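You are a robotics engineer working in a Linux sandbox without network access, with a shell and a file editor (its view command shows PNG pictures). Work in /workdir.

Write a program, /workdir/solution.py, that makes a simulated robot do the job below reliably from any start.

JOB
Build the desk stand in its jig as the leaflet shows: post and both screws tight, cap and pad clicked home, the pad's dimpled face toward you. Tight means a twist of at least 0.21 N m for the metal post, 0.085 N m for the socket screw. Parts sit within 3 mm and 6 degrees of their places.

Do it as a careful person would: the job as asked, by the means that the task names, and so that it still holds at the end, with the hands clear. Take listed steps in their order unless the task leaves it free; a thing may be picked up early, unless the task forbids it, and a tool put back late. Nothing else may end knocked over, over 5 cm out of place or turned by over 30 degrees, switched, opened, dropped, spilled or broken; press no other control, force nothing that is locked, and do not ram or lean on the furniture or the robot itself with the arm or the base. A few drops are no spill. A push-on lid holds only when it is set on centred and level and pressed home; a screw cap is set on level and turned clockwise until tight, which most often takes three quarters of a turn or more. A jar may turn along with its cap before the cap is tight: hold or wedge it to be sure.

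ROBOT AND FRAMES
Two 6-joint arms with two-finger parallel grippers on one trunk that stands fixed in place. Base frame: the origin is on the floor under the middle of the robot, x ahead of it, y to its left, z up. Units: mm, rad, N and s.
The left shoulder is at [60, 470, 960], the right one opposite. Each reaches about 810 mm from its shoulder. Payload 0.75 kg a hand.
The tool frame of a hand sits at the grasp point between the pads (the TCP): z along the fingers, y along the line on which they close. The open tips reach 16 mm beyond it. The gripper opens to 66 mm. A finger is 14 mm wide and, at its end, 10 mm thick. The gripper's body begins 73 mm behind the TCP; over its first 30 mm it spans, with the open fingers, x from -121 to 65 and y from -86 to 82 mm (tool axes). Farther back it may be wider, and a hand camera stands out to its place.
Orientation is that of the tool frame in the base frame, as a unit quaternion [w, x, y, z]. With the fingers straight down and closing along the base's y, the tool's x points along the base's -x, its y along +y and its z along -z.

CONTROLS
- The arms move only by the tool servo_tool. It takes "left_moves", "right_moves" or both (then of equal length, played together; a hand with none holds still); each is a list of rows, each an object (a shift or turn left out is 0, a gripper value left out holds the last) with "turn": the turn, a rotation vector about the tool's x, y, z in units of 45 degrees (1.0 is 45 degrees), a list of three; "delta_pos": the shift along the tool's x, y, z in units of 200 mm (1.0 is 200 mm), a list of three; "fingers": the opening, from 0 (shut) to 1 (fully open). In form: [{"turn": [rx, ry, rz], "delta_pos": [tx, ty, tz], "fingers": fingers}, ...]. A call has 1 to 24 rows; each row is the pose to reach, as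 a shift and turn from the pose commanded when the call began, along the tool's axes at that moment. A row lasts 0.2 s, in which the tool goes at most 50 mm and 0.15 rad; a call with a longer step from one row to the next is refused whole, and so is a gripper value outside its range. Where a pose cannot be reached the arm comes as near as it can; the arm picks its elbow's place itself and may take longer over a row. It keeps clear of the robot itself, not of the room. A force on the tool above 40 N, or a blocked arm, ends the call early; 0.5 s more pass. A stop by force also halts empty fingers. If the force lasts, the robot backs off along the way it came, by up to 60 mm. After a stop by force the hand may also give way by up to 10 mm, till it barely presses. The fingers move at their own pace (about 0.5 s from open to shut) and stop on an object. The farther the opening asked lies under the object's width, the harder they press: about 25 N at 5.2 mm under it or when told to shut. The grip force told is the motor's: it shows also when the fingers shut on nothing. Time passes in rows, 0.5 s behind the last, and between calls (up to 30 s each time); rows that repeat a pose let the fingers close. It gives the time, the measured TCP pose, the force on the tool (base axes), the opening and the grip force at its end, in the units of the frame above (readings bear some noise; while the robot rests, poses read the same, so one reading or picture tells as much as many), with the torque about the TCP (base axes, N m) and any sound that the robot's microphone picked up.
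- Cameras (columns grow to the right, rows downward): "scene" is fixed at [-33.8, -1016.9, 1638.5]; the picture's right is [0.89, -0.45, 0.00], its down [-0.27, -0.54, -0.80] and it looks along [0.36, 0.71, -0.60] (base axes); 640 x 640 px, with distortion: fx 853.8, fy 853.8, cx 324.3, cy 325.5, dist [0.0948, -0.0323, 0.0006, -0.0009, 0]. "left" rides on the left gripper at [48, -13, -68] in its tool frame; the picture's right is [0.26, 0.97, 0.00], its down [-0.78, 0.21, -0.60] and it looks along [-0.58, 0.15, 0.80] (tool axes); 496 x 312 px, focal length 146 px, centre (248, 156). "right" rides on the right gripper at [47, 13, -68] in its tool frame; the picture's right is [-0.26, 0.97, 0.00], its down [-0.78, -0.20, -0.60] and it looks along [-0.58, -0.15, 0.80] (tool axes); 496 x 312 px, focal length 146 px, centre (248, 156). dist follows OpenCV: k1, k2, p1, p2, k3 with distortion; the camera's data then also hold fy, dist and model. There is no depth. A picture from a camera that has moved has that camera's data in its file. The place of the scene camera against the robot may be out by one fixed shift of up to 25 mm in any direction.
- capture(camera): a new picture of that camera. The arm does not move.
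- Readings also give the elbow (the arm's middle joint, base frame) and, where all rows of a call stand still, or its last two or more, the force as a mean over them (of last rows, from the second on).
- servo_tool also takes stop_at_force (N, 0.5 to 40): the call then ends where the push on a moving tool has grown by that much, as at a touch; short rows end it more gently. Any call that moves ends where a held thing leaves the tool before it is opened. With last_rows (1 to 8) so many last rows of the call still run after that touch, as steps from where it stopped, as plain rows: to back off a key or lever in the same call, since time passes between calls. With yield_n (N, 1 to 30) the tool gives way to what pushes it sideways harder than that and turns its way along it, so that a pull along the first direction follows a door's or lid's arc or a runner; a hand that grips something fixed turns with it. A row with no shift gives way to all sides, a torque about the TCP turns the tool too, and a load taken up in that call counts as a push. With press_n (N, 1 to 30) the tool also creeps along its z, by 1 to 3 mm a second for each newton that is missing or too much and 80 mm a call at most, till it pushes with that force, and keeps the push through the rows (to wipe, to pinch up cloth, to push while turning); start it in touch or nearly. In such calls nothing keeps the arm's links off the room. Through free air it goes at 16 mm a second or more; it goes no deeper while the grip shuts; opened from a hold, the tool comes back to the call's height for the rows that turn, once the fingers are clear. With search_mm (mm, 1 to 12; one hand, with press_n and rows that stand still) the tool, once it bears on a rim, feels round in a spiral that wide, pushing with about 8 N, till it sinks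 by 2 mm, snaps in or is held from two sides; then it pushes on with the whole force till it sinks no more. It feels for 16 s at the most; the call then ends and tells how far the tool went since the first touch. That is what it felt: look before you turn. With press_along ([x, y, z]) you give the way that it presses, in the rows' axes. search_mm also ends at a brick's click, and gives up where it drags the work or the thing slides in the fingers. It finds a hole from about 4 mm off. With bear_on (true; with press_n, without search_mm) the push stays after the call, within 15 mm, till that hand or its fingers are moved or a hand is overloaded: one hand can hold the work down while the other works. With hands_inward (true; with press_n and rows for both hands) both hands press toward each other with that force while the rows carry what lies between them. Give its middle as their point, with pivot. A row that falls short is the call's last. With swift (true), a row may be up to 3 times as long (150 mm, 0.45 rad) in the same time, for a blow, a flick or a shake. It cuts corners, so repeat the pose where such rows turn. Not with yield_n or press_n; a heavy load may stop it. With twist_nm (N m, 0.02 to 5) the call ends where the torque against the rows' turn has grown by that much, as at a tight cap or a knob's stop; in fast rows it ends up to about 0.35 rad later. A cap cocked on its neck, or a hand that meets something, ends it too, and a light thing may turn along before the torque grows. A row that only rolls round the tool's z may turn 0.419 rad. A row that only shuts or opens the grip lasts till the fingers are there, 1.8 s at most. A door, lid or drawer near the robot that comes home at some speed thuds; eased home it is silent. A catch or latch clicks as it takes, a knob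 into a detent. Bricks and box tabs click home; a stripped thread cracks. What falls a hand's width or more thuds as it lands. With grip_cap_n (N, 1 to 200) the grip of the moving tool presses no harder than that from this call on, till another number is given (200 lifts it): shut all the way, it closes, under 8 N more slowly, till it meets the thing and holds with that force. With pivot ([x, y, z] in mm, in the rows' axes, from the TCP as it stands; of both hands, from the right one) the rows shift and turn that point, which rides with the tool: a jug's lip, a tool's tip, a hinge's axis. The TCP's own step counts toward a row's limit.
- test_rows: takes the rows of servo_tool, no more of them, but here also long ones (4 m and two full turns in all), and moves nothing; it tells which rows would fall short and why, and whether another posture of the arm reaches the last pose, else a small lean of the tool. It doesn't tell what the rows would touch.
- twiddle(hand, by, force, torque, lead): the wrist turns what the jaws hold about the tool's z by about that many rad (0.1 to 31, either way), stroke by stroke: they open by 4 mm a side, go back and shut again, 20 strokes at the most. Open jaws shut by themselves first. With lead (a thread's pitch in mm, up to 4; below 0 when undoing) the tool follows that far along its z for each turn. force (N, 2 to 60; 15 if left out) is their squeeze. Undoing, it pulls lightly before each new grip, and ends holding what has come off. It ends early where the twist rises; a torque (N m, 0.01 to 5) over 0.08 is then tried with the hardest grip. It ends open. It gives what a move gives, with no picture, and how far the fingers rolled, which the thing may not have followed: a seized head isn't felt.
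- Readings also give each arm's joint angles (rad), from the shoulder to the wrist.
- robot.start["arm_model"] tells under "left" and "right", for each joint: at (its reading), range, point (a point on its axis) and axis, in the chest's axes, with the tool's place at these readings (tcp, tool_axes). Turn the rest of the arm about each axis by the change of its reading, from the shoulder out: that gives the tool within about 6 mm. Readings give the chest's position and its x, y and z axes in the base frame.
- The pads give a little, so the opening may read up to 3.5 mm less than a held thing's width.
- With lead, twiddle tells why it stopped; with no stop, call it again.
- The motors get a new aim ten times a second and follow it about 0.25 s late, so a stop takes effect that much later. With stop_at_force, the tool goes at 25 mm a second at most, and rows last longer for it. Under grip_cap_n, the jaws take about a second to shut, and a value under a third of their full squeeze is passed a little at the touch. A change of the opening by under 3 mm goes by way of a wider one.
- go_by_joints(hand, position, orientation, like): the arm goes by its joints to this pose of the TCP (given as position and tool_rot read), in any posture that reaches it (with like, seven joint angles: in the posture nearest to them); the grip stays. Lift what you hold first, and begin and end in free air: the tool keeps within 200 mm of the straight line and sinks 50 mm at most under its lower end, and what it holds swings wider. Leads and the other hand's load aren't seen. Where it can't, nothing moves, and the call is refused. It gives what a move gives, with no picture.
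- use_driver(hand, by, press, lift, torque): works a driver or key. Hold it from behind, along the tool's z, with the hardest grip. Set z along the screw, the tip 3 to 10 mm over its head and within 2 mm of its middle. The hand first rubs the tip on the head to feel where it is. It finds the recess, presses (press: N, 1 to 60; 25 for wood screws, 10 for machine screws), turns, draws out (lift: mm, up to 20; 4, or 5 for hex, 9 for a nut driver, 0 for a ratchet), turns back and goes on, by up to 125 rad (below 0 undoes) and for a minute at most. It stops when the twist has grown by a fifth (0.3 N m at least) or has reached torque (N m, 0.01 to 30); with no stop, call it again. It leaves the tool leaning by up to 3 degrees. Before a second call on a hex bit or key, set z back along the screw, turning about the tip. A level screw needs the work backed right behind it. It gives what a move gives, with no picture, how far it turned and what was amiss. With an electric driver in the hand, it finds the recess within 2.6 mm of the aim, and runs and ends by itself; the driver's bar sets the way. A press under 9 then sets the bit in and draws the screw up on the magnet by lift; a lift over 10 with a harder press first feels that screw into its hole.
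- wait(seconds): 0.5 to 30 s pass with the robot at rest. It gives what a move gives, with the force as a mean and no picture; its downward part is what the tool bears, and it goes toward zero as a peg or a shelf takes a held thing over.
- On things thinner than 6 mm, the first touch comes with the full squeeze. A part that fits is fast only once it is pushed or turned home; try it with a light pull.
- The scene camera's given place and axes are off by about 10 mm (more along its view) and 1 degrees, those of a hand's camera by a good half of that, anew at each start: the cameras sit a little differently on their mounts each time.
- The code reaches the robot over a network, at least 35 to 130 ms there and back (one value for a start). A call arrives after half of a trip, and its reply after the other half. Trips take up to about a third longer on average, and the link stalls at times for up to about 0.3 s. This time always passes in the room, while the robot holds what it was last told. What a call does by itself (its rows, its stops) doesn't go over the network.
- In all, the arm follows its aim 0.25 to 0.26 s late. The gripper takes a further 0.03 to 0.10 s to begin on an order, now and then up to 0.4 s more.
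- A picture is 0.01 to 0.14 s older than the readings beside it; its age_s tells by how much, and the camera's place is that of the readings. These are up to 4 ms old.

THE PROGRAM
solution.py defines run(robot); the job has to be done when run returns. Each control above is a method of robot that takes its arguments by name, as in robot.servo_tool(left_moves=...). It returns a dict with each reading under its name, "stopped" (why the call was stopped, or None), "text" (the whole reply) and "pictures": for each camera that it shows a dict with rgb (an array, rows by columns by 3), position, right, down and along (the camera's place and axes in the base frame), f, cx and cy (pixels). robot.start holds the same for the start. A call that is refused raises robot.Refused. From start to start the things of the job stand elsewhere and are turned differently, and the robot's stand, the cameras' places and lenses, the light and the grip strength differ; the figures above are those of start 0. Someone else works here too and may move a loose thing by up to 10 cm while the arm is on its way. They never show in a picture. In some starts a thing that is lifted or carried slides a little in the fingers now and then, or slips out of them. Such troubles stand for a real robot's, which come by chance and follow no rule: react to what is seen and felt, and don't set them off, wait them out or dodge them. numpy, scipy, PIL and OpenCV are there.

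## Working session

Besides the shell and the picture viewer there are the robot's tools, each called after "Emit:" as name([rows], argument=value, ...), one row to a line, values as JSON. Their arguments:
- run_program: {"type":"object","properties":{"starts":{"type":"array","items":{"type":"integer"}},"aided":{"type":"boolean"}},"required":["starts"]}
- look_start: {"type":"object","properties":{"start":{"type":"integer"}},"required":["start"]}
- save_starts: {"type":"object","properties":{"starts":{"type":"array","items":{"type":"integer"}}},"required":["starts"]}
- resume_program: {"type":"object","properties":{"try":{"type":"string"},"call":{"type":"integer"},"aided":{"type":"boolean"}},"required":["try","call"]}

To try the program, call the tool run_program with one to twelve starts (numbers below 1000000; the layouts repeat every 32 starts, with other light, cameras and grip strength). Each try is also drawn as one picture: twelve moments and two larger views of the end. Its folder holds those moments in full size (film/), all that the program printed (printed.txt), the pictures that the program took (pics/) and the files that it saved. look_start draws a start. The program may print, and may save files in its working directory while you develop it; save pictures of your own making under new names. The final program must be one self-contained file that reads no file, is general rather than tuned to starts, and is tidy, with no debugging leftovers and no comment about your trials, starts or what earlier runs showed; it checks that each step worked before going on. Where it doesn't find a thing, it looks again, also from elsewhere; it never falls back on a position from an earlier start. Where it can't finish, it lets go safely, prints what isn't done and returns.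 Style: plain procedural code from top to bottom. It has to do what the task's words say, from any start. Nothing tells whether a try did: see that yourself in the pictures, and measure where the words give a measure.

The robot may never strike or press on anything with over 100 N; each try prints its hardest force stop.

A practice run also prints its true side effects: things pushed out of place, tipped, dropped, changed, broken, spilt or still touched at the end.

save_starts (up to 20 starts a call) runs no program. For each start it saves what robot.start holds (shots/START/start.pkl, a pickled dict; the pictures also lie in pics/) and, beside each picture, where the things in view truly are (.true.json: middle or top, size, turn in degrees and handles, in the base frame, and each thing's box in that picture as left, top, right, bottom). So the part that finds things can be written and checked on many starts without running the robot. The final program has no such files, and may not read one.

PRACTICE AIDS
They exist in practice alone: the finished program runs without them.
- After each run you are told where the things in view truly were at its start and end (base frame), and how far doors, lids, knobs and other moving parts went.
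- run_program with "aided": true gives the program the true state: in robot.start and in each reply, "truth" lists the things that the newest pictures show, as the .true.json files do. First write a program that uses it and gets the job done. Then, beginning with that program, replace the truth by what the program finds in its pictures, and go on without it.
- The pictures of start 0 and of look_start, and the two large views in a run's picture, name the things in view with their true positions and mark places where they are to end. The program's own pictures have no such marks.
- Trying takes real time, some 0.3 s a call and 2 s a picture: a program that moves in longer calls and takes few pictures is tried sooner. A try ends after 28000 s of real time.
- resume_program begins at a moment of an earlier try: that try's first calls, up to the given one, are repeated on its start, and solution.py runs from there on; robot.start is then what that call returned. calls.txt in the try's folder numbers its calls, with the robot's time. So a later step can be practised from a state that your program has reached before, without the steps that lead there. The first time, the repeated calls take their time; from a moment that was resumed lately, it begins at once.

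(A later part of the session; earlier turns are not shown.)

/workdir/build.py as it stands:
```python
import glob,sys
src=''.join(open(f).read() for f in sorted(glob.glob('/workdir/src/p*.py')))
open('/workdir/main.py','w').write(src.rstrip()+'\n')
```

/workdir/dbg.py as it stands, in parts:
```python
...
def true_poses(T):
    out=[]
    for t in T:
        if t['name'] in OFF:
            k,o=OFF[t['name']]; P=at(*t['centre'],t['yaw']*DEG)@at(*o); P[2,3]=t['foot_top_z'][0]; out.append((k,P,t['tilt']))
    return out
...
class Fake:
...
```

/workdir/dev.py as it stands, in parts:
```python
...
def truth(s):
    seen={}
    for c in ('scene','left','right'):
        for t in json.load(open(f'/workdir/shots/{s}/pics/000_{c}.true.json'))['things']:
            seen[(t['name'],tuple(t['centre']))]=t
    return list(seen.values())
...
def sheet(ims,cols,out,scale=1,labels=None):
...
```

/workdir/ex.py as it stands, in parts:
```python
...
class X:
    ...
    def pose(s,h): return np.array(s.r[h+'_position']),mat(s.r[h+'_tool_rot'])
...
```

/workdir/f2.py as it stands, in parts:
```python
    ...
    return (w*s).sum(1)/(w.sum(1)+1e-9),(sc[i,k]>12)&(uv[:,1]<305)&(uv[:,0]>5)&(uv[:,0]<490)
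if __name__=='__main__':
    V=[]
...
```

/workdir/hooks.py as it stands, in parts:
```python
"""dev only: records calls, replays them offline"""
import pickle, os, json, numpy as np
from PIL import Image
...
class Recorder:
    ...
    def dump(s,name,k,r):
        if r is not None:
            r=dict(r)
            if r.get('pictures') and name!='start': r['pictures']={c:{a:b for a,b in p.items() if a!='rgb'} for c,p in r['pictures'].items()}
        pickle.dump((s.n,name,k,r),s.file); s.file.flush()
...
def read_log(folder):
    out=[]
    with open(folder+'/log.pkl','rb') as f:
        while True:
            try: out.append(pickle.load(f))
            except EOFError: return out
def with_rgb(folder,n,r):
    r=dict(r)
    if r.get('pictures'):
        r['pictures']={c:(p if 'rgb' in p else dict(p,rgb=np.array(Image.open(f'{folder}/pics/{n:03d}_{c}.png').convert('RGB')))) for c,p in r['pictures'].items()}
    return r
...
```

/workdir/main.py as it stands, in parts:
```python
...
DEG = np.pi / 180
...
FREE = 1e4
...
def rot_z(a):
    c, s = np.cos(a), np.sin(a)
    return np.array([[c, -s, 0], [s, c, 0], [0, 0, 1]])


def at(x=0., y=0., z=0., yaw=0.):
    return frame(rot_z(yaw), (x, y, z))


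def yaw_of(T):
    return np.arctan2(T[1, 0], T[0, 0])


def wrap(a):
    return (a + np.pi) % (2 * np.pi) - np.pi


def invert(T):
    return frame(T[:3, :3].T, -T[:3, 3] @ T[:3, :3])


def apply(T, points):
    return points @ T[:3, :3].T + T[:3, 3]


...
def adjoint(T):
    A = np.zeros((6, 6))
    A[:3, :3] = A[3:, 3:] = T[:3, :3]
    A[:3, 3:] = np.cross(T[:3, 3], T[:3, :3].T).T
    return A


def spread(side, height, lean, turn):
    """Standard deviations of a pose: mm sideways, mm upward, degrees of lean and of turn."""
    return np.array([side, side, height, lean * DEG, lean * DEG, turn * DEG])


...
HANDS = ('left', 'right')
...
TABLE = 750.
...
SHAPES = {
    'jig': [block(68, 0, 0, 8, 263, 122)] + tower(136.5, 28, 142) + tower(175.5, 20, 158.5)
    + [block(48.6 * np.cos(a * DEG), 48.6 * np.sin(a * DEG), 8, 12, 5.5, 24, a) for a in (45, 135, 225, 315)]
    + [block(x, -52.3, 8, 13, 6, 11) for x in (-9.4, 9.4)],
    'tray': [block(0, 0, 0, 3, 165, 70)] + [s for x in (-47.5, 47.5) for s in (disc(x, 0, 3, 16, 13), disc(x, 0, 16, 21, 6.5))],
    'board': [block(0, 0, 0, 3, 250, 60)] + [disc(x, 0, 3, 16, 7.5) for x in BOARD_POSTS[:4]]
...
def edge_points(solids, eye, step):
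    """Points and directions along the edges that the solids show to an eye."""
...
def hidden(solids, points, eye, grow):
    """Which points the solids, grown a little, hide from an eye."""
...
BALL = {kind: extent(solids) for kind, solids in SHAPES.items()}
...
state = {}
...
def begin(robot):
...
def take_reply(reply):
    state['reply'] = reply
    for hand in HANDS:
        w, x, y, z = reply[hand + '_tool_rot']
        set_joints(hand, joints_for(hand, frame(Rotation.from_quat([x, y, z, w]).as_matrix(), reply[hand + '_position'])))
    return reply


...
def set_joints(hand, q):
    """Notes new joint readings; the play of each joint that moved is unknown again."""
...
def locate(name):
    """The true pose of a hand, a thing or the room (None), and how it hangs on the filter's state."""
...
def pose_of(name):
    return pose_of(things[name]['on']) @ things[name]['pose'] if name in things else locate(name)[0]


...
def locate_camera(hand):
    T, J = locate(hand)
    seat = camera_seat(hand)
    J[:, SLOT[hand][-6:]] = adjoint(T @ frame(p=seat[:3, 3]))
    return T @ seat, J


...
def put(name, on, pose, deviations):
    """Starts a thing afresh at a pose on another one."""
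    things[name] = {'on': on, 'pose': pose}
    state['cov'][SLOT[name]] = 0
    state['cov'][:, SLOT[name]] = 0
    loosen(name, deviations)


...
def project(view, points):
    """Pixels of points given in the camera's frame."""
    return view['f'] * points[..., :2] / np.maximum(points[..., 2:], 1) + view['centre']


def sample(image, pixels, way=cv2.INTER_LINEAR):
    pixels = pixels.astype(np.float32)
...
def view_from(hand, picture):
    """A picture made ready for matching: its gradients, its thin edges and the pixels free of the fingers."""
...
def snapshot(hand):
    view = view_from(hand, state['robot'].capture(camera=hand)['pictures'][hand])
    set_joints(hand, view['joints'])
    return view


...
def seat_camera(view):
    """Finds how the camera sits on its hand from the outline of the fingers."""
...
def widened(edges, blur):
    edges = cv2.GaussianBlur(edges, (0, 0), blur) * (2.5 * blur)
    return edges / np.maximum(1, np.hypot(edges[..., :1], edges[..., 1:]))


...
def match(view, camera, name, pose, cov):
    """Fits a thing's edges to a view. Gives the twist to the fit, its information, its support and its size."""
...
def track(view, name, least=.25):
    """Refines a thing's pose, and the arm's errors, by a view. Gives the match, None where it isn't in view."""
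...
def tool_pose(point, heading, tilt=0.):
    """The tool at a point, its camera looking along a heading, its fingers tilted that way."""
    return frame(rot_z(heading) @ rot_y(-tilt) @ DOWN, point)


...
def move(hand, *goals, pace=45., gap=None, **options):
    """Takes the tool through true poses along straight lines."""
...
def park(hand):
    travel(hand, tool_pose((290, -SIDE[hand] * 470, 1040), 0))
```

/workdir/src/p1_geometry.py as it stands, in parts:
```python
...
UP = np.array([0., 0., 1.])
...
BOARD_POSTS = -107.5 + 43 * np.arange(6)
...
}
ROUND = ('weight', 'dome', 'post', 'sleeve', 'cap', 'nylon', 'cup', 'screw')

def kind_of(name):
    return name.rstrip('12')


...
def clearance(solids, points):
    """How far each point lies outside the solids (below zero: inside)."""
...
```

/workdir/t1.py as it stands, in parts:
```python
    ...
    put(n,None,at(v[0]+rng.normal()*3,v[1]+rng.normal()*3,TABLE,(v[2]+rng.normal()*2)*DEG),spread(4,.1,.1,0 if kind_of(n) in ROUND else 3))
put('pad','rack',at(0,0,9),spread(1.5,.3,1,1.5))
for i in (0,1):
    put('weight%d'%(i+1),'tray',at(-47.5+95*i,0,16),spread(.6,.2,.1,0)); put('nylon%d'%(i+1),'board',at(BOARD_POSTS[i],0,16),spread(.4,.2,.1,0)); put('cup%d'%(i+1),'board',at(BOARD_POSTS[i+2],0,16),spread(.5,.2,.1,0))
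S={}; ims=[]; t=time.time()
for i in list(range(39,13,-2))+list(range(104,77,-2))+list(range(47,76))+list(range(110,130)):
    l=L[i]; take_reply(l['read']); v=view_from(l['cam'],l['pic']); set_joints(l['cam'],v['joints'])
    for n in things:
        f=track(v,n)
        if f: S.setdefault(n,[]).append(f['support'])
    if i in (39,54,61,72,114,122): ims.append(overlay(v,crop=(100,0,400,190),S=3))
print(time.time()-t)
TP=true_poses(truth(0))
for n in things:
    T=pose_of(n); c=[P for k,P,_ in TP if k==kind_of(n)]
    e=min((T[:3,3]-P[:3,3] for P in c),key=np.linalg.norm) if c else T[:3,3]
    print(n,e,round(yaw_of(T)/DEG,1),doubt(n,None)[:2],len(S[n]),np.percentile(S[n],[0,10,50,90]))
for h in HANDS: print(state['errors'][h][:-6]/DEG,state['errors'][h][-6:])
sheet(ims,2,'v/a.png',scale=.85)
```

```bash
cd /workdir
cat > src/p5_finding.py <<'E'
# ---------------------------------------------------------------- finding

CELL = 2.
BENCH = (230, 790, -610, 450)
ANY_WAY = np.arange(0, 360, 7.5) * DEG
ACROSS = np.arange(-130, -49, 2.) * DEG


def recall(view):
    """Sets the arm's readings back to those of an earlier view and gives the camera's pose."""
    set_joints(view['hand'], view['joints'])
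    return locate_camera(view['hand'])[0]


def plan_view(views, height, box, blur):
    """The views' edges, as doubled angles, and their colour, laid on a level plane and averaged."""
    xs, ys = np.arange(box[0], box[1], CELL), np.arange(box[2], box[3], CELL)
    grid = np.dstack([*np.meshgrid(xs, ys, indexing='ij'), np.full((len(xs), len(ys)), height)]).astype(np.float32)
    edges, tones, cover = 0, 0, 1e-3
    for view in views:
        camera = view['camera']
        rows, columns = np.nonzero(view['edges'].any(2))
        double = view['edges'][rows, columns] @ [1, 1j]
        angle = np.angle(double) / 2
        ends = []
        for shift in (0, 1):
            pixels = np.c_[columns - shift * np.sin(angle), rows + shift * np.cos(angle)]
            rays = np.c_[(pixels - view['centre']) / view['f'], np.ones(len(rows))] @ camera[:3, :3].T
            ends.append((camera[:2, 3] + rays[:, :2] * (camera[2, 3] - height) / np.maximum(-rays[:, 2:], .05)) @ [1, 1j])
        way = ends[1] - ends[0]
        i, j = ((ends[0].real - box[0]) / CELL).round().astype(int), ((ends[0].imag - box[2]) / CELL).round().astype(int)
        on = (i >= 0) & (i < len(xs)) & (j >= 0) & (j < len(ys))
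        marks = (abs(double) * way ** 2 / (abs(way) * CELL + 1e-9))[on]
        laid = np.dstack([np.bincount((i * len(ys) + j)[on], part, grid.size // 3).reshape(grid.shape[:2])
                          for part in (marks.real, marks.imag)]).astype(np.float32)
        ahead = apply(invert(camera).astype(np.float32), grid)
        shown = cv2.remap(view['tones'], *project(view, ahead).astype(np.float32).transpose(2, 0, 1), cv2.INTER_LINEAR)
        weight = shown[..., 2:] * (np.clip((camera[2, 3] - height) / np.linalg.norm(ahead, axis=2), 0, 1) ** 4)[..., None]
        edges, tones, cover = edges + weight * widened(laid, blur / CELL), tones + weight * shown[..., :2], cover + weight
    return (edges / (cover + .1)).astype(np.float32), (tones / cover).astype(np.float32)


def sightings(kind, plans, box, yaws, base=TABLE, count=4):
    """The places in a box where the level edges of a kind of thing fit the plan views best: (merit, pose)."""
    solids, (_, radius) = SHAPES[kind], BALL[kind]
    points, ways = edge_points(solids, (0, 0, FREE), max(2.5, radius / 9))
    level = ways[:, 2] == 0
    points, ways = points[level], ways[level] @ [1, 1j, 0]
    around = [~hidden(solids, points, np.array([150 * np.cos(a), 150 * np.sin(a), 300]), -.15) for a in np.arange(6) * 60 * DEG]
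    weights = np.mean(around, axis=0) ** 2
    points, ways, weights = points[weights > .1], ways[weights > .1], weights[weights > .1]
    heights = np.round((points[:, 2] + base) / 3) * 3
    border = int(2 * radius / CELL) + 2
    layers = {h: [cv2.copyMakeBorder(part, *[border] * 4, cv2.BORDER_CONSTANT) for part in cv2.split(plans(h)[0])] for h in set(heights)}
    shape = plans(heights[0])[0].shape[:2]
    best, best_yaw = np.full(shape, -1, np.float32), np.zeros(shape)
    for yaw in yaws:
        merit = np.zeros(shape, np.float32)
        cells = (points @ rot_z(yaw).T / CELL).round().astype(int) + border
        for (i, j, _), h, double in zip(cells, heights, weights / weights.sum() * (ways * np.exp(1j * yaw)) ** 2):
            for layer, share in zip(layers[h], (double.real, double.imag)):
                cv2.scaleAdd(layer[i:i + shape[0], j:j + shape[1]], share, merit, merit)
        best_yaw[merit > best] = yaw
        best = np.maximum(best, merit)
    found = []
    for _ in range(count):
        i, j = np.unravel_index(best.argmax(), shape)
        found.append((best[i, j], at(box[0] + i * CELL, box[2] + j * CELL, base, best_yaw[i, j])))
        cv2.circle(best, (int(j), int(i)), 5, -1, -1)
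    return found


E
python - <<'E'
s=open('/workdir/src/p3_sight.py').read()
s=s.replace('''    return view


def snapshot''','''    colour = cv2.GaussianBlur(picture['rgb'].astype(np.float32), (0, 0), .6)
    green = (colour[..., 1] - colour[..., 0]) / (colour[..., 1] + 15)
    mat = view['free'] & (green > .25) & (colour[..., 1] > 70)
    mat_green, mat_light = (np.median(green[mat]), np.median(colour[mat, 1])) if mat.sum() > 300 else (.5, 160)
    dark = np.clip((.8 - colour[..., 1] / mat_light) / .25, 0, 1)
    view['tones'] = np.dstack([np.clip(2 * green / mat_green - .6, 0, 1) * (1 - dark), dark, view['free']]).astype(np.float32)
    return view


def snapshot''')
open('/workdir/src/p3_sight.py','w').write(s)
E
cat > t2.py <<'E'
from dbg import *
import hooks,sys,functools
def survey_views(s):
    f=f'runs/008_start{s}'; L=hooks.read_log(f); st=L[0][3]; begin(Fake(st))
    for h in HANDS: seat_camera(view_from(h,st['pictures'][h]))
    V=[]
    for n,name,k,r in L[1:]:
        if name=='capture': V.append(view_from(k['camera'],hooks.with_rgb(f,n,r)['pictures'][k['camera']]))
        else: take_reply(r)
    return V
if __name__=='__main__':
  ims=[]
  for s in map(int,sys.argv[1:]):
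    V=survey_views(s); t=time.time()
    for i in (2,3,4,5,13,14,15):
        v=V[i]; v['camera']=recall(v); box=(230,620,-400,220)
        c=sightings('jig',functools.cache(lambda h:plan_view([v],h,box,5)),box,ACROSS[::2],count=3)
        o=[]
        for m,T in c:
            put('jig',None,T,spread(20,.1,.1,5)); cam,cJ=locate_camera(v['hand']); J=adjoint(invert(T))@(locate('jig')[1]-cJ)
            f=match(v,cam,'jig',T,J@state['cov']@J.T)
            o.append('%.2f (%d %d %d) '%(m,T[0,3],T[1,3],yaw_of(T)/DEG)+('%.2f/%d'%(f['support'],f['size']) if f else '-'))
        print(s,i,' | '.join(o))
    print(time.time()-t)
E
export OPENBLAS_NUM_THREADS=1; python build.py; python t2.py 0 2 5
```

```text
Traceback (most recent call last):
  File "/workdir/t2.py", line 14, in <module>
    V=survey_views(s); t=time.time()
  File "/workdir/t2.py", line 8, in survey_views
    if name=='capture': V.append(view_from(k['camera'],hooks.with_rgb(f,n,r)['pictures'][k['camera']]))
                                                       ~~~~~~~~~~~~~~^^^^^^^
  File "/workdir/hooks.py", line 32, in with_rgb
    r['pictures']={c:(p if 'rgb' in p else dict(p,rgb=np.array(Image.open(f'{folder}/pics/{n:03d}_{c}.png').convert('RGB')))) for c,p in r['pictures'].items()}
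                                                               ~~~~~~~~~~^^^^^^^^^^^^^^^^^^^^^^^^^^^^^^^^^^
FileNotFoundError: [Errno 2] No such file or directory: 'runs/008_start0/pics/005_right.png'
```

```bash
cd /workdir; ls runs/008_start0/pics | grep png | tr '\n' ' '; head -8 runs/008_start0/calls.txt; python -c "
import hooks
print([(l[0],l[1][0]) for l in hooks.read_log('runs/008_start0')][:12])"; du -sh runs/008_start0
```

```text
000_left.png 000_right.png 000_scene.png 003_right.png 006_right.png 008_right.png 010_right.png 013_right.png 015_right.png 017_right.png 020_right.png 022_right.png 024_right.png 026_right.png 030_left.png 032_left.png 034_left.png 037_left.png 039_left.png 041_left.png 044_left.png 046_left.png 048_left.png 051_left.png 1 1.8 s servo_tool
2 4.2 s servo_tool
3 4.3 s capture
4 5.9 s servo_tool
5 6.0 s capture
6 8.1 s servo_tool
7 8.2 s capture
8 9.7 s servo_tool
[(0, 's'), (1, 's'), (2, 's'), (3, 'c'), (4, 's'), (5, 'c'), (6, 's'), (7, 'c'), (8, 's'), (9, 'c'), (10, 's'), (11, 'c')]
12M	runs/008_start0
```

```bash
cd /workdir; python - <<'E'
s=open('hooks.py').read()
s=s.replace("import pickle, os, json, numpy as np","import pickle, os, json, cv2, numpy as np")
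s=s.replace("{c:{a:b for a,b in p.items() if a!='rgb'} for c,p in r['pictures'].items()}","{c:dict(p,rgb=None,png=cv2.imencode('.png',p['rgb'],[cv2.IMWRITE_PNG_COMPRESSION,1])[1]) for c,p in r['pictures'].items()}")
s=s.replace("(p if 'rgb' in p else dict(p,rgb=np.array(Image.open(f'{folder}/pics/{n:03d}_{c}.png').convert('RGB'))))","(p if p['rgb'] is not None else dict(p,rgb=cv2.imdecode(p['png'],1)))")
open('hooks.py','w').write(s)
import hooks,glob,pickle,cv2,numpy as np
from PIL import Image
for s in range(12):
    f=f'runs/008_start{s}'; L=hooks.read_log(f); P=sorted(glob.glob(f+'/pics/*.png'))[3:]; k=0
    with open(f+'/log.pkl','wb') as o:
        for l in L:
            if l[1]=='capture':
                p=l[3]['pictures'][l[2]['camera']]; p['rgb']=None; p['png']=cv2.imencode('.png',np.array(Image.open(P[k]).convert('RGB')))[1]; k+=1
            pickle.dump(l,o)
E
export OPENBLAS_NUM_THREADS=1; python t2.py 0 2 5
```

```text
0 2 0.44 (412 -46 -94) 0.54/557 | 0.30 (414 -36 -94) 0.61/554 | 0.25 (422 -44 -98) 0.61/550
0 3 0.42 (406 -46 -94) 0.61/525 | 0.28 (408 -36 -94) 0.61/515 | 0.27 (404 -56 -94) 0.61/525
0 4 0.24 (406 -40 -94) 0.62/126 | 0.20 (460 32 -94) 0.12/556 | 0.18 (462 48 -94) 0.08/665
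0 5 0.38 (414 -38 -94) 0.53/393 | 0.28 (412 -48 -94) 0.59/397 | 0.27 (416 -28 -94) 0.60/397
0 13 0.32 (408 -30 -90) 0.58/313 | 0.22 (410 -40 -90) 0.59/316 | 0.21 (410 -20 -90) 0.58/310
0 14 0.36 (408 -32 -90) 0.52/473 | 0.24 (410 -22 -90) 0.52/477 | 0.23 (410 -42 -90) 0.52/475
0 15 0.35 (412 -32 -90) 0.44/484 | 0.26 (410 -22 -90) 0.48/476 | 0.25 (402 -34 -86) 0.38/473
6.1376097202301025
2 2 0.41 (360 50 -90) 0.63/508 | 0.30 (350 52 -86) 0.63/500 | 0.25 (370 52 -94) 0.69/498
2 3 0.53 (364 48 -90) 0.66/565 | 0.39 (362 58 -90) 0.65/562 | 0.35 (362 38 -90) 0.64/562
2 4 0.24 (362 42 -86) 0.72/106 | 0.22 (418 112 -90) 0.11/345 | 0.22 (486 102 -90) 0.18/651
2 5 0.22 (488 -164 -90) 0.14/509 | 0.21 (468 36 -82) 0.18/439 | 0.20 (468 54 -82) 0.18/404
2 13 0.42 (362 40 -86) 0.69/320 | 0.29 (364 30 -86) 0.69/320 | 0.29 (364 50 -86) 0.69/318
2 14 0.46 (356 38 -86) 0.66/475 | 0.31 (354 48 -86) 0.67/457 | 0.30 (358 28 -86) 0.66/474
2 15 0.30 (360 30 -86) 0.68/244 | 0.25 (370 32 -90) 0.62/249 | 0.25 (358 40 -86) 0.57/361
6.821072101593018
5 2 0.55 (354 -42 -90) 0.60/575 | 0.34 (364 -44 -94) 0.60/579 | 0.31 (344 -44 -86) 0.60/578
5 3 0.48 (354 -42 -90) 0.59/644 | 0.32 (352 -32 -90) 0.59/643 | 0.30 (356 -52 -90) 0.49/647
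5 4 0.24 (480 12 -90) 0.18/580 | 0.20 (482 -24 -90) 0.21/483 | 0.20 (482 56 -90) 0.19/571
5 5 0.25 (478 -34 -90) 0.24/471 | 0.25 (480 12 -90) 0.21/478 | 0.23 (482 22 -90) 0.22/458
5 13 0.30 (372 -24 -90) 0.60/324 | 0.21 (374 -14 -90) 0.61/322 | 0.21 (496 32 -90) 0.24/464
5 14 0.41 (372 -24 -90) 0.58/600 | 0.28 (370 -34 -90) 0.58/602 | 0.26 (374 -14 -94) 0.49/612
5 15 0.27 (492 26 -90) 0.31/469 | 0.26 (372 -24 -90) 0.57/349 | 0.24 (492 68 -90) 0.29/475
5.8999927043914795
```

```bash
cd /workdir; cat > t3.py <<'E'
from t2 import *
def find_jig(V):
    best=(0,None,None)
    for v in (V[2],V[3],V[13],V[14]):
        v['camera']=recall(v); box=(230,620,-400,220)
        m,T=sightings('jig',functools.cache(lambda h:plan_view([v],h,box,5)),box,ACROSS[::2],count=1)[0]
        best=max(best,(m,T,v),key=lambda b:b[0])
    put('jig',None,best[1],spread(20,.1,.1,5))
    for v in sorted(V,key=lambda v:np.linalg.norm(recall(v)[:2,3]-recall(best[2])[:2,3])):
        recall(v); f=track(v,'jig',.35)
def plans(V,box,blur):
    for v in V: v['camera']=recall(v)
    return functools.cache(lambda h:plan_view(V,h,box,blur))
if __name__=='__main__':
  for s in map(int,sys.argv[1:]):
    V=survey_views(s); t=time.time(); find_jig(V); TP=true_poses(truth(s)); print(s,'jig',pose_of('jig')[:2,3],round(yaw_of(pose_of('jig'))/DEG),round(time.time()-t,1),end=' ')
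    P=plans(V,BENCH,2.5)
    for k in ('tray','board','rack'):
        c=sightings(k,P,BENCH,ACROSS,count=6); m,T=c[0]; put(k,None,T,spread(4,.1,.1,2)); print(k,T[:2,3],round(yaw_of(T)/DEG),'%.2f'%m,'%.2f'%max([a for a,b in c if np.linalg.norm(b[:2,3]-T[:2,3])>25]+[0]),end=' ')
    for v in V:
        recall(v)
        for k in things: track(v,k,.35)
    print(round(time.time()-t,1)); P=plans(V,BENCH,2)
    o=[]
    for k in ('foot','dome','sleeve','post','collar','arm','holder','cap','screw'):
        c=sightings(k,P,BENCH,[0] if k in ROUND else ANY_WAY,count=8); tr=[p for kk,p,_ in TP if kk==k]
        good=[any(np.linalg.norm(T[:2,3]-p[:2,3])<7 and (k in ROUND or abs(wrap(yaw_of(T)-yaw_of(p)))<.2) for p in tr) for m,T in c]
        o.append(k+' %d/%d'%(100*max([m for (m,T),g in zip(c,good) if g]+[0]),100*max([m for (m,T),g in zip(c,good) if not g])))
    print('   ',' '.join(o),round(time.time()-t,1))
    if s==int(sys.argv[1]):
        ims=[]
        for h in (753,768,831):
            e,tn=P(h); z=e[...,0]+1j*e[...,1]; ims.append(cv2.cvtColor(np.dstack([(np.angle(z)%(2*np.pi))/np.pi*90,0*z.real+160,np.clip(abs(z)*350,0,255)]).astype(np.uint8),cv2.COLOR_HSV2RGB)[::-1,::-1])
        tn=P(762)[1]; ims.append((255*np.dstack([tn[...,1],tn[...,0],0*tn[...,0]])).astype(np.uint8)[::-1,::-1])
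        sheet(ims,2,'v/a.png',scale=1.4)
E
export OPENBLAS_NUM_THREADS=1; (python t3.py 0 1 2 3 4 5 > o1.txt &  python t3.py 6 7 8 9 10 11 > o2.txt; wait); cat o1.txt o2.txt
```

```text
0 jig [413.69 -44.5 ] -90 2.6 tray [524. 178.] -92 0.37 0.19 board [558. -52.] -90 0.31 0.24 rack [ 588. -444.] -90 0.53 0.51 12.4
    foot 47/38 dome 54/42 sleeve 37/25 post 42/24 collar 41/21 arm 23/20 holder 27/24 cap 62/38 screw 0/23 26.1
1 jig [362.1    4.68] -91 2.6 tray [466. 224.] -92 0.39 0.19 board [512. -52.] -98 0.31 0.24 rack [ 548. -348.] -90 0.53 0.53 13.5
    foot 51/45 dome 58/44 sleeve 51/29 post 46/32 collar 0/18 arm 37/22 holder 29/31 cap 0/51 screw 26/26 28.5
2 jig [359.38  58.08] -89 3.1 tray [458. 282.] -90 0.43 0.21 board [512.  34.] -84 0.35 0.27 rack [396.  32.] -90 0.55 0.53 14.8
    foot 50/42 dome 0/56 sleeve 0/40 post 0/43 collar 47/26 arm 39/26 holder 36/30 cap 62/39 screw 23/25 28.8
3 jig [362.1  -93.96] -90 3.1 tray [478. 150.] -88 0.46 0.26 board [ 532. -166.] -96 0.33 0.25 rack [ 552. -434.] -88 0.56 0.54 14.5
    foot 53/42 dome 63/43 sleeve 35/25 post 42/28 collar 43/23 arm 44/30 holder 37/38 cap 37/39 screw 0/32 27.9
4 jig [361.99 -41.  ] -89 2.6 tray [462. 182.] -90 0.42 0.19 board [536. -48.] -90 0.30 0.23 rack [398. -68.] -90 0.53 0.53 14.5
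    foot 47/43 dome 51/40 sleeve 46/22 post 31/30 collar 41/22 arm 33/19 holder 30/27 cap 48/36 screw 26/27 31.4
5 jig [366.92 -48.49] -90 2.5 tray [516. 184.] -82 0.39 0.24 board [530. -56.] -90 0.29 0.22 rack [402. -74.] -90 0.54 0.51 15.3
    foot 50/44 dome 0/60 sleeve 0/49 post 38/31 collar 37/21 arm 44/28 holder 0/36 cap 53/36 screw 0/32 29.1
6 jig [416.59 -39.33] -90 2.4 tray [516. 184.] -90 0.40 0.22 board [552. -42.] -88 0.35 0.26 rack [454. -66.] -90 0.53 0.50 14.2
    foot 48/42 dome 57/44 sleeve 0/43 post 0/51 collar 38/26 arm 0/33 holder 0/30 cap 55/38 screw 0/33 29.2
7 jig [410.11 -42.08] -90 2.6 tray [512. 180.] -90 0.36 0.18 board [546. -68.] -90 0.28 0.22 rack [448. -68.] -90 0.46 0.44 14.9
    foot 47/39 dome 54/40 sleeve 28/19 post 34/30 collar 34/18 arm 29/17 holder 23/18 cap 53/38 screw 0/20 29.7
8 jig [356.59   6.71] -90 3.2 tray [464. 230.] -86 0.41 0.19 board [512.   2.] -90 0.34 0.26 rack [392. -20.] -90 0.56 0.51 13.3
    foot 0/45 dome 17/53 sleeve 0/28 post 0/36 collar 40/23 arm 18/19 holder 0/32 cap 53/33 screw 0/28 28.1
9 jig [362.76 -43.37] -90 2.9 tray [510. 196.] -78 0.38 0.20 board [520. -48.] -90 0.30 0.22 rack [398. -70.] -90 0.55 0.52 14.2
    foot 48/39 dome 54/41 sleeve 35/23 post 37/32 collar 36/19 arm 20/19 holder 33/19 cap 47/36 screw 0/24 28.0
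10 jig [414.44 -42.39] -90 3.3 tray [526. 190.] -86 0.41 0.19 board [560. -44.] -96 0.31 0.23 rack [452. -68.] -90 0.52 0.52 17.4
    foot 48/41 dome 57/41 sleeve 33/20 post 36/28 collar 38/20 arm 27/22 holder 30/22 cap 58/39 screw 0/28 32.2
11 jig [413.64 -42.68] -90 3.2 tray [582. 188.] -90 0.37 0.17 board [548. -78.] -80 0.31 0.24 rack [450. -68.] -90 0.53 0.48 16.0
    foot 47/40 dome 56/43 sleeve 52/20 post 27/22 collar 36/23 arm 28/18 holder 25/21 cap 52/37 screw 0/25 27.1
```

View /workdir/v/a.png

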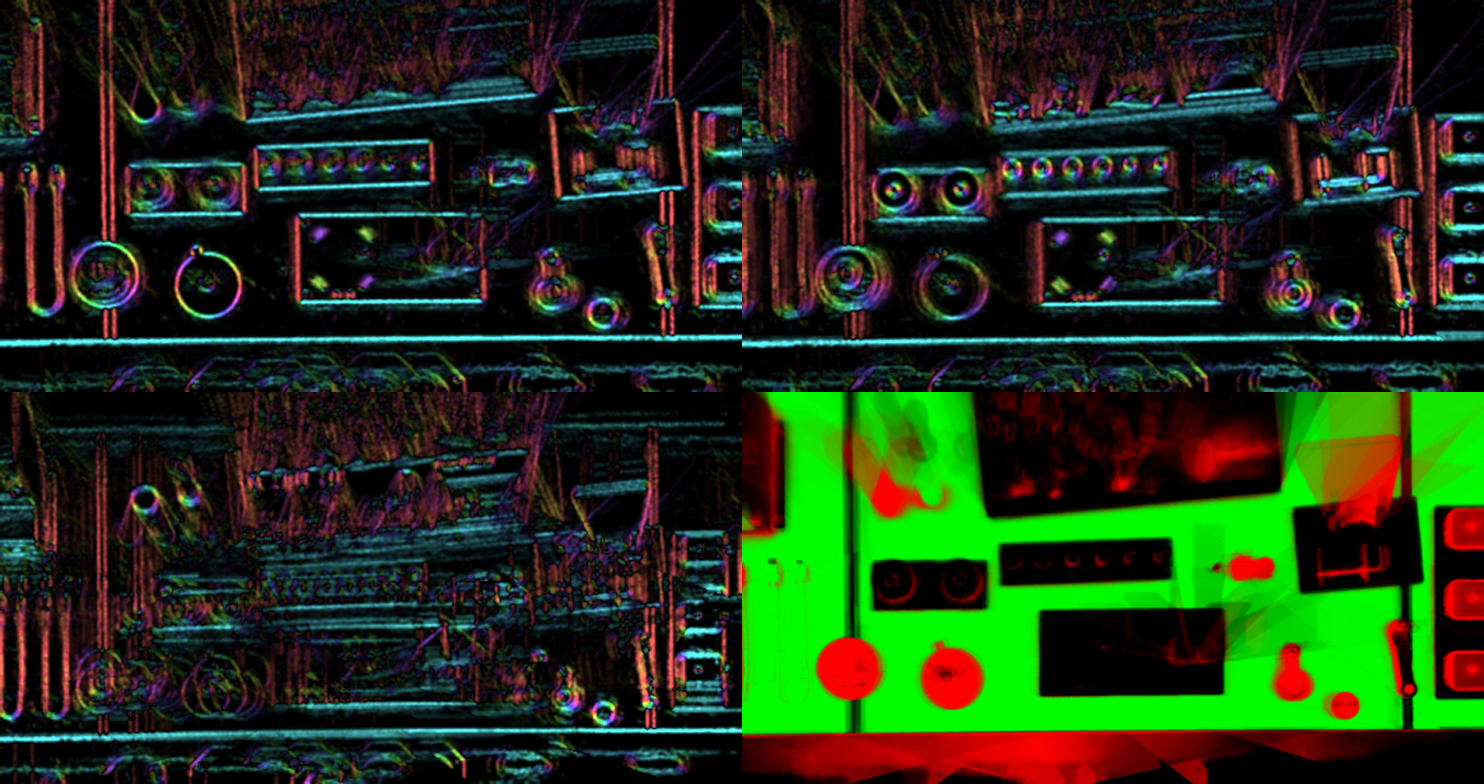

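```bash
cd /workdir; python - <<'E'
from dev import *
import collections
Z=collections.defaultdict(collections.Counter)
for s in range(32):
    for t in truth(s): Z[t['name']][(t['foot_top_z'][0],t['tilt'])]+=1
print({k:dict(v) for k,v in Z.items()})
E
python - <<'E'
s=open('/workdir/src/p5_finding.py').read()
a=s.index('def sightings')
s=s[:a]+'''def template(kind):
    """What a kind of thing shows in plan views: level edges with their weights, points on its top, points round its foot."""
    solids, (middle, radius) = SHAPES[kind], BALL[kind]
    points, ways = edge_points(solids, (0, 0, FREE), max(2., radius / 9))
    points, ways = points[ways[:, 2] == 0], ways[ways[:, 2] == 0] @ [1, 1j, 0]
    eyes = [np.array([150 * np.cos(a), 150 * np.sin(a), 300]) for a in np.arange(6) * 60 * DEG]
    weights = np.mean([~hidden(solids, points, eye, -.15) for eye in eyes], axis=0) ** 2
    span = np.linspace(-radius - 7, radius + 7, 41)
    floor = np.c_[np.repeat(span, 41) + middle[0], np.tile(span, 41) + middle[1], np.zeros(41 * 41)]
    tops = np.vstack([floor[clearance([s], floor + (s[4] - 1.2) * UP) < -1] + s[4] * UP for s in solids if s[8]])
    tops = tops[~hidden(solids, tops, FREE * UP, -.15)]
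    away = clearance([s[:3] + (-FREE, FREE) + s[5:] for s in solids], floor)
    around = floor[(away > 3) & (away < 5 + radius / 12)]
    keep = weights > .1
    return points[keep], ways[keep], weights[keep] / weights[keep].sum(), tops[::len(tops) // 25 + 1], around[::len(around) // 25 + 1]


def sightings(kind, plans, box, yaws, base=TABLE, count=4):
    """The free places in a box where a kind of thing fits the plan views best: (merit, pose)."""
    points, ways, weights, tops, around = template(kind)
    border = int(2 * BALL[kind][1] / CELL) + 8
    shape = plans(base)[0].shape[:2]
    padded = {}

    def add(merit, points, yaw, layer, shares):
        cells = (points @ rot_z(yaw).T / CELL).round().astype(int) + border
        for (i, j, _), height, share in zip(cells, base + np.round(points[:, 2] / 3) * 3, np.broadcast_to(shares, len(points))):
            if (height, layer) not in padded:
                edges, tones = plans(height)
                image = edges[..., layer] if layer < 2 else tones @ np.float32(TONES[kind][layer - 2][:3]) + TONES[kind][layer - 2][3]
                padded[height, layer] = cv2.copyMakeBorder(np.ascontiguousarray(image), *[border] * 4, cv2.BORDER_CONSTANT)
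            cv2.scaleAdd(padded[height, layer][i:i + shape[0], j:j + shape[1]], share, merit, merit)

    best, best_yaw = np.full(shape, -1, np.float32), np.zeros(shape)
    for yaw in yaws:
        merit = np.zeros(shape, np.float32)
        double = weights * (ways * np.exp(1j * yaw)) ** 2
        add(merit, points, yaw, 0, double.real)
        add(merit, points, yaw, 1, double.imag)
        add(merit, tops, yaw, 2, .3 / len(tops))
        add(merit, around, yaw, 3, .3 / len(around))
        best_yaw[merit > best] = yaw
        best = np.maximum(best, merit)
    found = []
    for _ in range(150):
        i, j = np.unravel_index(best.argmax(), shape)
        pose = at(box[0] + i * CELL, box[2] + j * CELL, base, best_yaw[i, j])
        if abs(ground(pose[:3, 3]) - base) < 4 and room_for(kind, pose) > -2:
            found.append((best[i, j], pose))
        cv2.circle(best, (int(j), int(i)), 5, -1, -1)
        if len(found) == count:
            break
    return found


def ground(point):
    """The height of the table or of the plate that lies at a point."""
    for name in FIXTURES:
        plate = SHAPES[name][0]
        if name in things and clearance([plate], apply(invert(pose_of(name)), point) * [1, 1, 0]) <= 0:
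            return TABLE + plate[4]
    return TABLE


def room_for(kind, pose, but=()):
    """How far the side of a thing at a pose stays from the known things."""
    points = edge_points([s[:8] + (True,) for s in SHAPES[kind]], (0, 0, FREE), 4.)[0]
    points = apply(pose, np.c_[points[:, :2], np.maximum(points[:, 2], 2.5 if kind in FIXTURES else 9)])
    return min([FREE] + [clearance(SHAPES[kind_of(name)], apply(invert(pose_of(name)), points)).min()
                         for name in things if name not in but])


'''
s=s.replace("shown[..., 2:]","shown[..., 3:]").replace("shown[..., :2]","shown[..., :3]")
s=s.replace('''

def recall''','''
# How the tones (mat, dark, darker than all round, and a constant) speak for a thing: on its top and round its foot.
TONES = dict.fromkeys(('foot', 'dome', 'sleeve', 'collar', 'cap', 'holder', 'pad'), ((0, 1, 0, 0), (0, -1, 0, 0)))
TONES.update(dict.fromkeys(FIXTURES + ('leaflet',), ((-1, -1, 0, 1), (1, 0, 0, -1))))
TONES.update(dict.fromkeys(('post', 'weight', 'nylon', 'cup'), ((-1, -1, 0, 1), (0, -1, 0, 0))))
TONES.update(arm=((-1, 0, 0, 1), (1, 0, 0, -1)), screw=((0, 0, 2, 0), (0, -1, -2, 0)))


def recall''',1).replace("* DEG\n\n# How","* DEG\n# How")
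open('/workdir/src/p5_finding.py','w').write(s)
s=open('/workdir/src/p3_sight.py').read()
s=s.replace('''    view['tones'] = np.dstack([np.clip(2 * green / mat_green - .6, 0, 1) * (1 - dark), dark, view['free']]).astype(np.float32)
''','''    spot = np.clip(2.5 * (1 - colour[..., 1] / (cv2.medianBlur(picture['rgb'][..., 1].copy(), 21) + 1.)), 0, 1)
    view['tones'] = np.dstack([np.clip(2 * green / mat_green - .6, 0, 1) * (1 - dark), dark, spot, view['free']]).astype(np.float32)
''')
open('/workdir/src/p3_sight.py','w').write(s)
s=open('/workdir/src/p1_geometry.py').read()
s=s.replace("ROUND = (","FIXTURES = ('jig', 'tray', 'board', 'rack')\nROUND = (")
open('/workdir/src/p1_geometry.py','w').write(s)
s=open('/workdir/t3.py').read()
a=s.index("    o=[]\n")
s=s[:a]+'''    o=[]
    put('pad','rack',at(0,0,9),spread(1.5,.3,1,1.5))
    for i in (0,1):
        put('weight%d'%(i+1),'tray',at(-47.5+95*i,0,16),spread(.6,.2,.1,0)); put('nylon%d'%(i+1),'board',at(BOARD_POSTS[i],0,16),spread(.4,.2,.1,0)); put('cup%d'%(i+1),'board',at(BOARD_POSTS[i+2],0,16),spread(.5,.2,.1,0))
    for k in ('dome','foot','sleeve','post','collar','cap','arm','holder'):
        c=sightings(k,P,BENCH,[0] if k in ROUND else ANY_WAY,count=5); m,T=c[0]; tr=[p for kk,p,_ in TP if kk==k]
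        put(k,None,T,spread(3,.1,.1,0 if k in ROUND else 6))
        o.append(k+' %d/%d'%(100*m,100*max([a for a,b in c if np.linalg.norm(b[:2,3]-T[:2,3])>15]+[0]))+(' (%d,%d)'%(np.linalg.norm(T[:2,3]-tr[0][:2,3]),0 if k in ROUND else wrap(yaw_of(T)-yaw_of(tr[0]))/DEG) if tr else ''))
    print('   ',' '.join(o),round(time.time()-t,1))
    for v in V:
        recall(v)
        for k in things: track(v,k,.3)
    P=plans(V,BENCH,1.6)
    c=sorted(sightings('screw',P,BENCH,[0],count=4)+sightings('screw',P,BENCH,[0],758,count=3),key=lambda c:-c[0])
    print('    screws',[(int(100*m),*map(int,T[:3,3])) for m,T in c[:5]],[p[:2,3] for k,p,_ in TP if k=='screw'],round(time.time()-t,1))
    tn=P(759)[1]; im=(255*np.dstack([tn[...,1],tn[...,0]*.6,tn[...,2]])).astype(np.uint8)[::-1,::-1]
    cv2.imwrite(f'v/tone{s}.png',im[...,::-1])
'''
open('/workdir/t3.py','w').write(s)
E
export OPENBLAS_NUM_THREADS=1; python build.py; (python t3.py 0 1 2 3 4 5 > o1.txt &  python t3.py 6 7 8 9 10 11 > o2.txt; wait); cat o1.txt o2.txt; python -c "
from dev import *
sheet([f'v/tone{s}.png' for s in range(12)],3,'v/a.png',labels=list(range(12)))"
```

```text
{'foot plate': {(750.0, 0): 32}, 'steel weight': {(766.0, 0): 64}, 'base dome': {(750.0, 0): 32}, 'grip sleeve': {(750.0, 0): 32}, 'arm collar': {(750.0, 0): 32}, 'swivel arm': {(750.0, 0): 32}, 'pad holder': {(750.0, 0): 31}, 'nylon washer': {(766.0, 0): 63}, 'brass cup washer': {(766.0, 0): 64}, 'metal post': {(750.0, 0): 32}, 'post cap': {(750.0, 0): 32}, 'sample charging pad': {(759.0, 0): 32}, 'socket screw': {(750.0, 0): 21, (758.0, 0): 11}, 'hex key': {(768.0, 0): 1}, 'fastener board': {(750.0, 0): 1}}
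0 jig [413.69 -44.5 ] -90 4.8 tray [524. 178.] -92 0.64 0.40 board [558. -52.] -90 0.59 0.44 rack [ 588. -444.] -90 0.74 0.37 21.4
    dome 82/70 (2,0) foot 75/27 (1,0) sleeve 45/32 (1,0) post 69/38 (2,0) collar 56/0 (1,1) cap 83/40 (0,0) arm 41/37 (0,2) holder 41/28 (1,2) 41.7
    screws [(63, 656, -18, 750), (55, 658, -110, 750), (54, 386, -594, 750), (50, 664, 22, 750), (27, 398, -200, 758)] [array([596., 127.])] 60.9
1 jig [361.78   4.79] -91 4.9 tray [466. 224.] -92 0.65 0.39 board [510. -52.] -98 0.58 0.45 rack [ 546. -348.] -90 0.75 0.50 20.9
    dome 85/71 (2,0) foot 79/34 (1,0) sleeve 63/30 (2,0) post 73/39 (2,0) collar 25/25 (264,-102) cap 71/39 (7,0) arm 58/44 (7,0) holder 43/28 (6,-5) 40.6
    screws [(60, 596, 102, 750), (55, 600, 0, 750), (54, 596, 18, 750), (48, 326, -544, 750), (24, 310, -4, 758)] [array([ 524., -226.]), array([266.,  40.])] 58.4
2 jig [359.54  58.07] -89 4.0 tray [458. 282.] -90 0.70 0.42 board [512.  34.] -84 0.62 0.47 rack [ 526. -262.] -90 0.73 0.40 18.5
    dome 83/71 (8,0) foot 78/33 (6,0) sleeve 53/34 (10,0) post 71/38 (7,0) collar 58/29 (0,2) cap 79/36 (4,0) arm 58/49 (5,0) holder 55/38 (4,1) 38.4
    screws [(57, 602, 86, 750), (57, 604, 6, 750), (51, 606, -4, 750), (49, 610, -14, 750), (40, 342, 24, 758)] [array([345.,  21.])] 56.0
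3 jig [362.1  -93.96] -90 4.1 tray [478. 150.] -88 0.67 0.38 board [ 532. -166.] -96 0.61 0.45 rack [ 552. -434.] -88 0.74 0.49 18.8
    dome 88/73 (2,0) foot 80/0 (2,0) sleeve 45/38 (4,0) post 69/39 (3,0) collar 58/25 (4,2) cap 46/40 (2,0) arm 60/43 (5,-2) holder 47/27 (2,3) 36.9
    screws [(61, 612, -46, 750), (58, 266, -138, 750), (54, 616, -142, 750), (51, 618, 8, 750), (25, 346, -252, 758)] [array([566., 106.])] 53.2
4 jig [361.99 -41.  ] -89 4.0 tray [462. 182.] -90 0.69 0.38 board [536. -48.] -90 0.57 0.43 rack [ 546. -432.] -86 0.71 0.37 18.5
    dome 79/67 (5,0) foot 74/31 (5,-1) sleeve 57/36 (7,0) post 46/39 (7,0) collar 56/27 (2,0) cap 65/36 (4,0) arm 51/41 (2,0) holder 47/28 (3,1) 35.8
    screws [(62, 606, 12, 750), (54, 610, -82, 750), (52, 612, -92, 750), (52, 612, 66, 750), (46, 346, -4, 758)] [array([350.,  -9.])] 50.9
5 jig [366.92 -48.49] -90 3.6 tray [516. 184.] -80 0.63 0.36 board [530. -56.] -90 0.55 0.41 rack [ 518. -432.] -80 0.69 0.39 15.9
    dome 87/69 (7,0) foot 74/32 (6,-2) sleeve 59/34 (5,0) post 61/40 (6,0) collar 41/26 (5,3) cap 68/40 (3,0) arm 61/43 (4,-2) holder 32/24 (5,4) 28.3
    screws [(64, 272, -84, 750), (61, 596, 4, 750), (55, 598, -90, 750), (51, 510, -570, 750), (22, 314, -54, 758)] [array([607., 134.])] 38.6
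6 jig [416.59 -39.33] -90 4.4 tray [516. 184.] -90 0.65 0.39 board [552. -42.] -88 0.62 0.45 rack [ 610. -428.] -84 0.71 0.40 21.0
    dome 85/71 (5,0) foot 77/31 (4,4) sleeve 50/37 (9,0) post 56/42 (9,0) collar 52/26 (6,4) cap 83/36 (7,0) arm 50/35 (9,-1) holder 47/28 (7,3) 41.1
    screws [(56, 636, 6, 750), (54, 424, -66, 758), (53, 648, -86, 750), (52, 392, -590, 750), (51, 600, -450, 750)] [array([ 533., -233.])] 59.8
7 jig [410.02 -42.04] -90 4.8 tray [512. 180.] -90 0.61 0.37 board [546. -68.] -90 0.53 0.40 rack [ 578. -420.] -88 0.60 0.34 20.8
    dome 78/66 (3,0) foot 73/0 (2,-1) sleeve 39/32 (4,0) post 58/37 (3,0) collar 53/24 (5,1) cap 68/33 (5,0) arm 43/35 (6,0) holder 41/26 (5,0) 40.6
    screws [(61, 652, 22, 750), (58, 648, -74, 750), (51, 650, -64, 750), (49, 662, 76, 750), (24, 466, -4, 758)] [array([472.,  -4.])] 59.4
8 jig [357.56   5.75] -90 4.1 tray [466. 228.] -86 0.67 0.41 board [514.   0.] -90 0.63 0.45 rack [ 536. -366.] -90 0.66 0.39 18.3
    dome 81/68 (7,0) foot 73/34 (7,2) sleeve 41/31 (13,0) post 58/41 (6,0) collar 52/26 (4,0) cap 75/38 (4,0) arm 39/38 (424,145) holder 50/27 (5,4) 37.8
    screws [(60, 598, 46, 750), (58, 604, -40, 750), (55, 320, -4, 758), (54, 606, -50, 750), (49, 598, 128, 750)] [array([327.,  -5.])] 55.4
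9 jig [362.76 -43.37] -90 4.1 tray [510. 196.] -78 0.61 0.35 board [520. -48.] -90 0.55 0.40 rack [ 528. -400.] -92 0.70 0.41 18.9
    dome 81/69 (2,0) foot 77/0 (2,1) sleeve 43/30 (3,0) post 58/35 (1,0) collar 50/28 (2,-1) cap 67/39 (2,0) arm 43/41 (514,-54) holder 49/35 (2,0) 37.1
    screws [(61, 616, 16, 750), (56, 618, -80, 750), (51, 622, -90, 750), (50, 338, -596, 750), (22, 310, -50, 758)] [] 53.3
10 jig [413.46 -41.12] -90 3.9 tray [524. 190.] -86 0.64 0.38 board [560. -42.] -98 0.56 0.43 rack [ 590. -406.] -94 0.66 0.38 16.1
    dome 79/70 (3,0) foot 77/31 (2,-1) sleeve 43/34 (5,0) post 63/37 (2,0) collar 53/25 (2,-1) cap 77/36 (4,0) arm 42/40 (3,2) holder 48/27 (4,0) 33.9
    screws [(58, 654, 8, 750), (55, 656, -86, 750), (53, 654, -76, 750), (52, 660, -96, 750), (21, 398, -196, 758)] [] 49.9
11 jig [413.64 -42.68] -90 4.1 tray [582. 188.] -90 0.57 0.38 board [548. -78.] -80 0.57 0.44 rack [ 642. -428.] -92 0.66 0.37 15.2
    dome 84/69 (1,0) foot 75/27 (0,3) sleeve 61/34 (1,0) post 49/39 (2,0) collar 50/31 (4,3) cap 70/40 (2,0) arm 44/39 (4,-2) holder 42/26 (1,2) 27.7
    screws [(61, 662, 4, 750), (57, 664, -88, 750), (53, 668, -98, 750), (50, 666, 62, 750), (21, 400, -200, 758)] [array([ 619., -153.])] 38.3
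```

View /workdir/v/a.png

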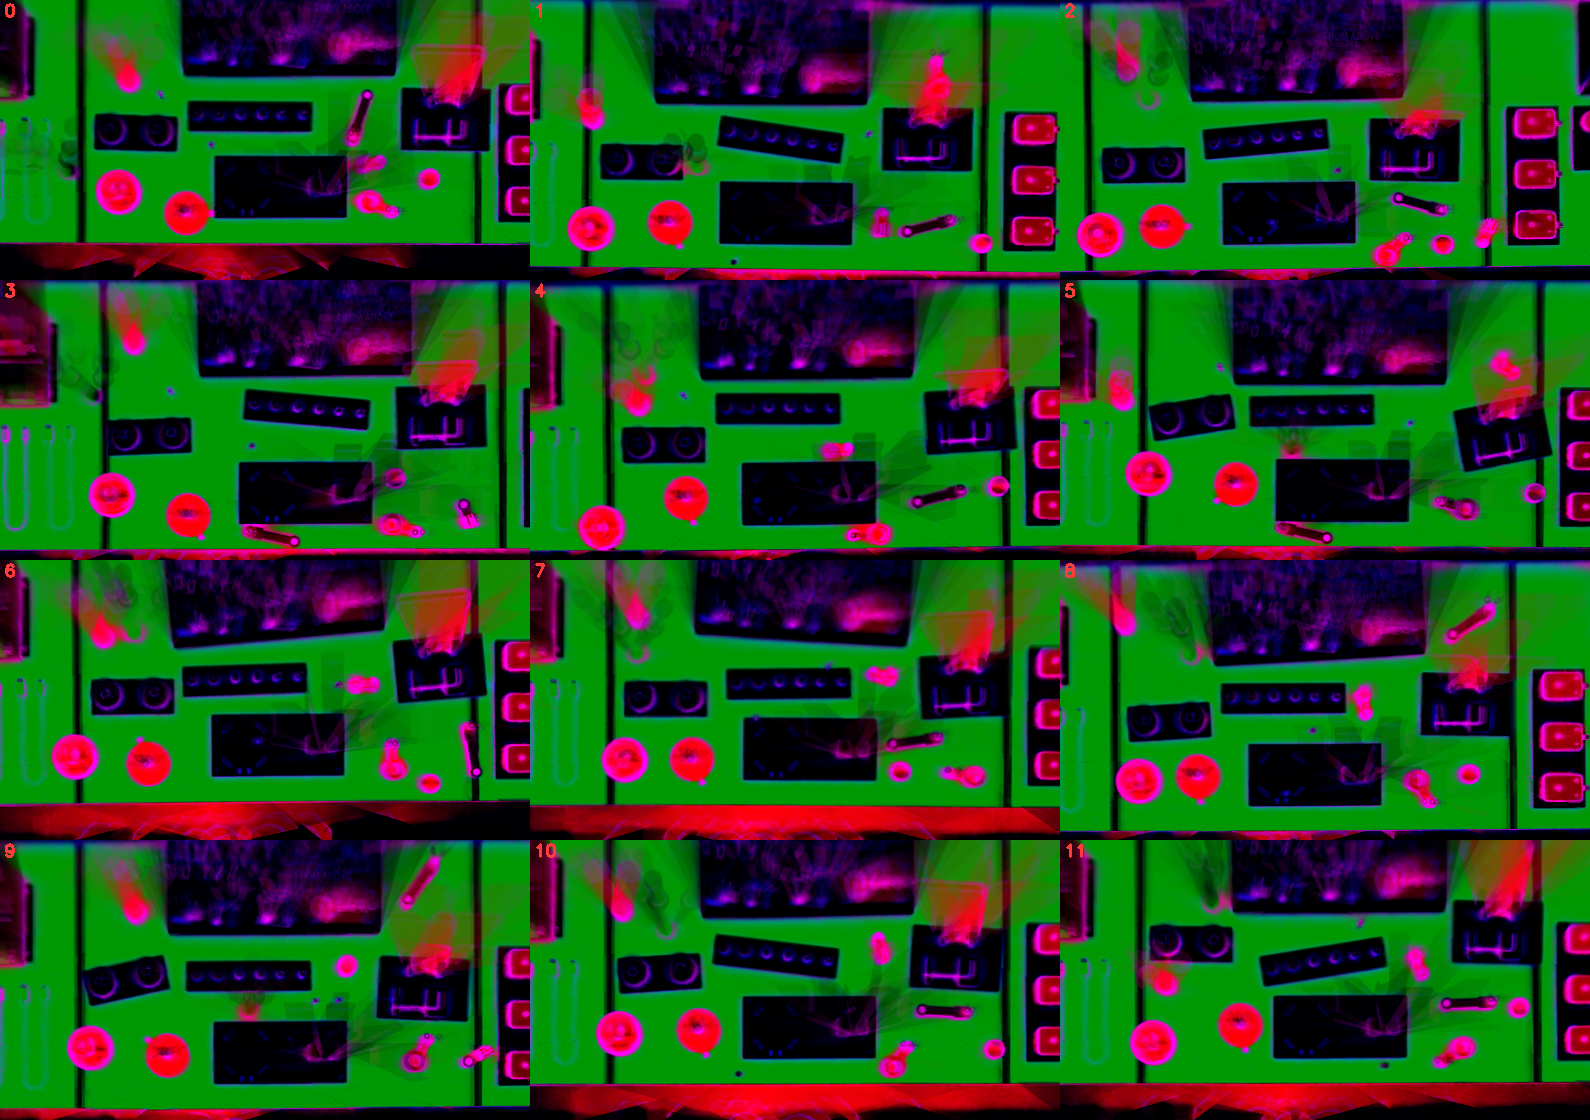

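```bash
cd /workdir
cat > solution.py <<'E'
import sys,os; os.environ['OPENBLAS_NUM_THREADS']='1'; sys.path.insert(0,'/workdir')
from main import *
import hooks
def run(robot):
    begin(hooks.Recorder(robot)); R=state['robot']
    park('left')
    move('right',tool_pose((400,-100,1030),0))
    move('left',tool_pose((380,150,1110),-90*DEG,55*DEG))
    for head,gap in ((0,66),(45,66),(90,66),(90,25),(135,25),(180,25),(-45,25),(-90,66)):
        move('right',tool_pose((400,-100,1030),head*DEG),gap=gap); move('right',tool_pose((400,-100,1030),head*DEG))
        R.capture(camera='left'); R.capture(camera='scene')
E
python build.py
```

```text
(no output)
```

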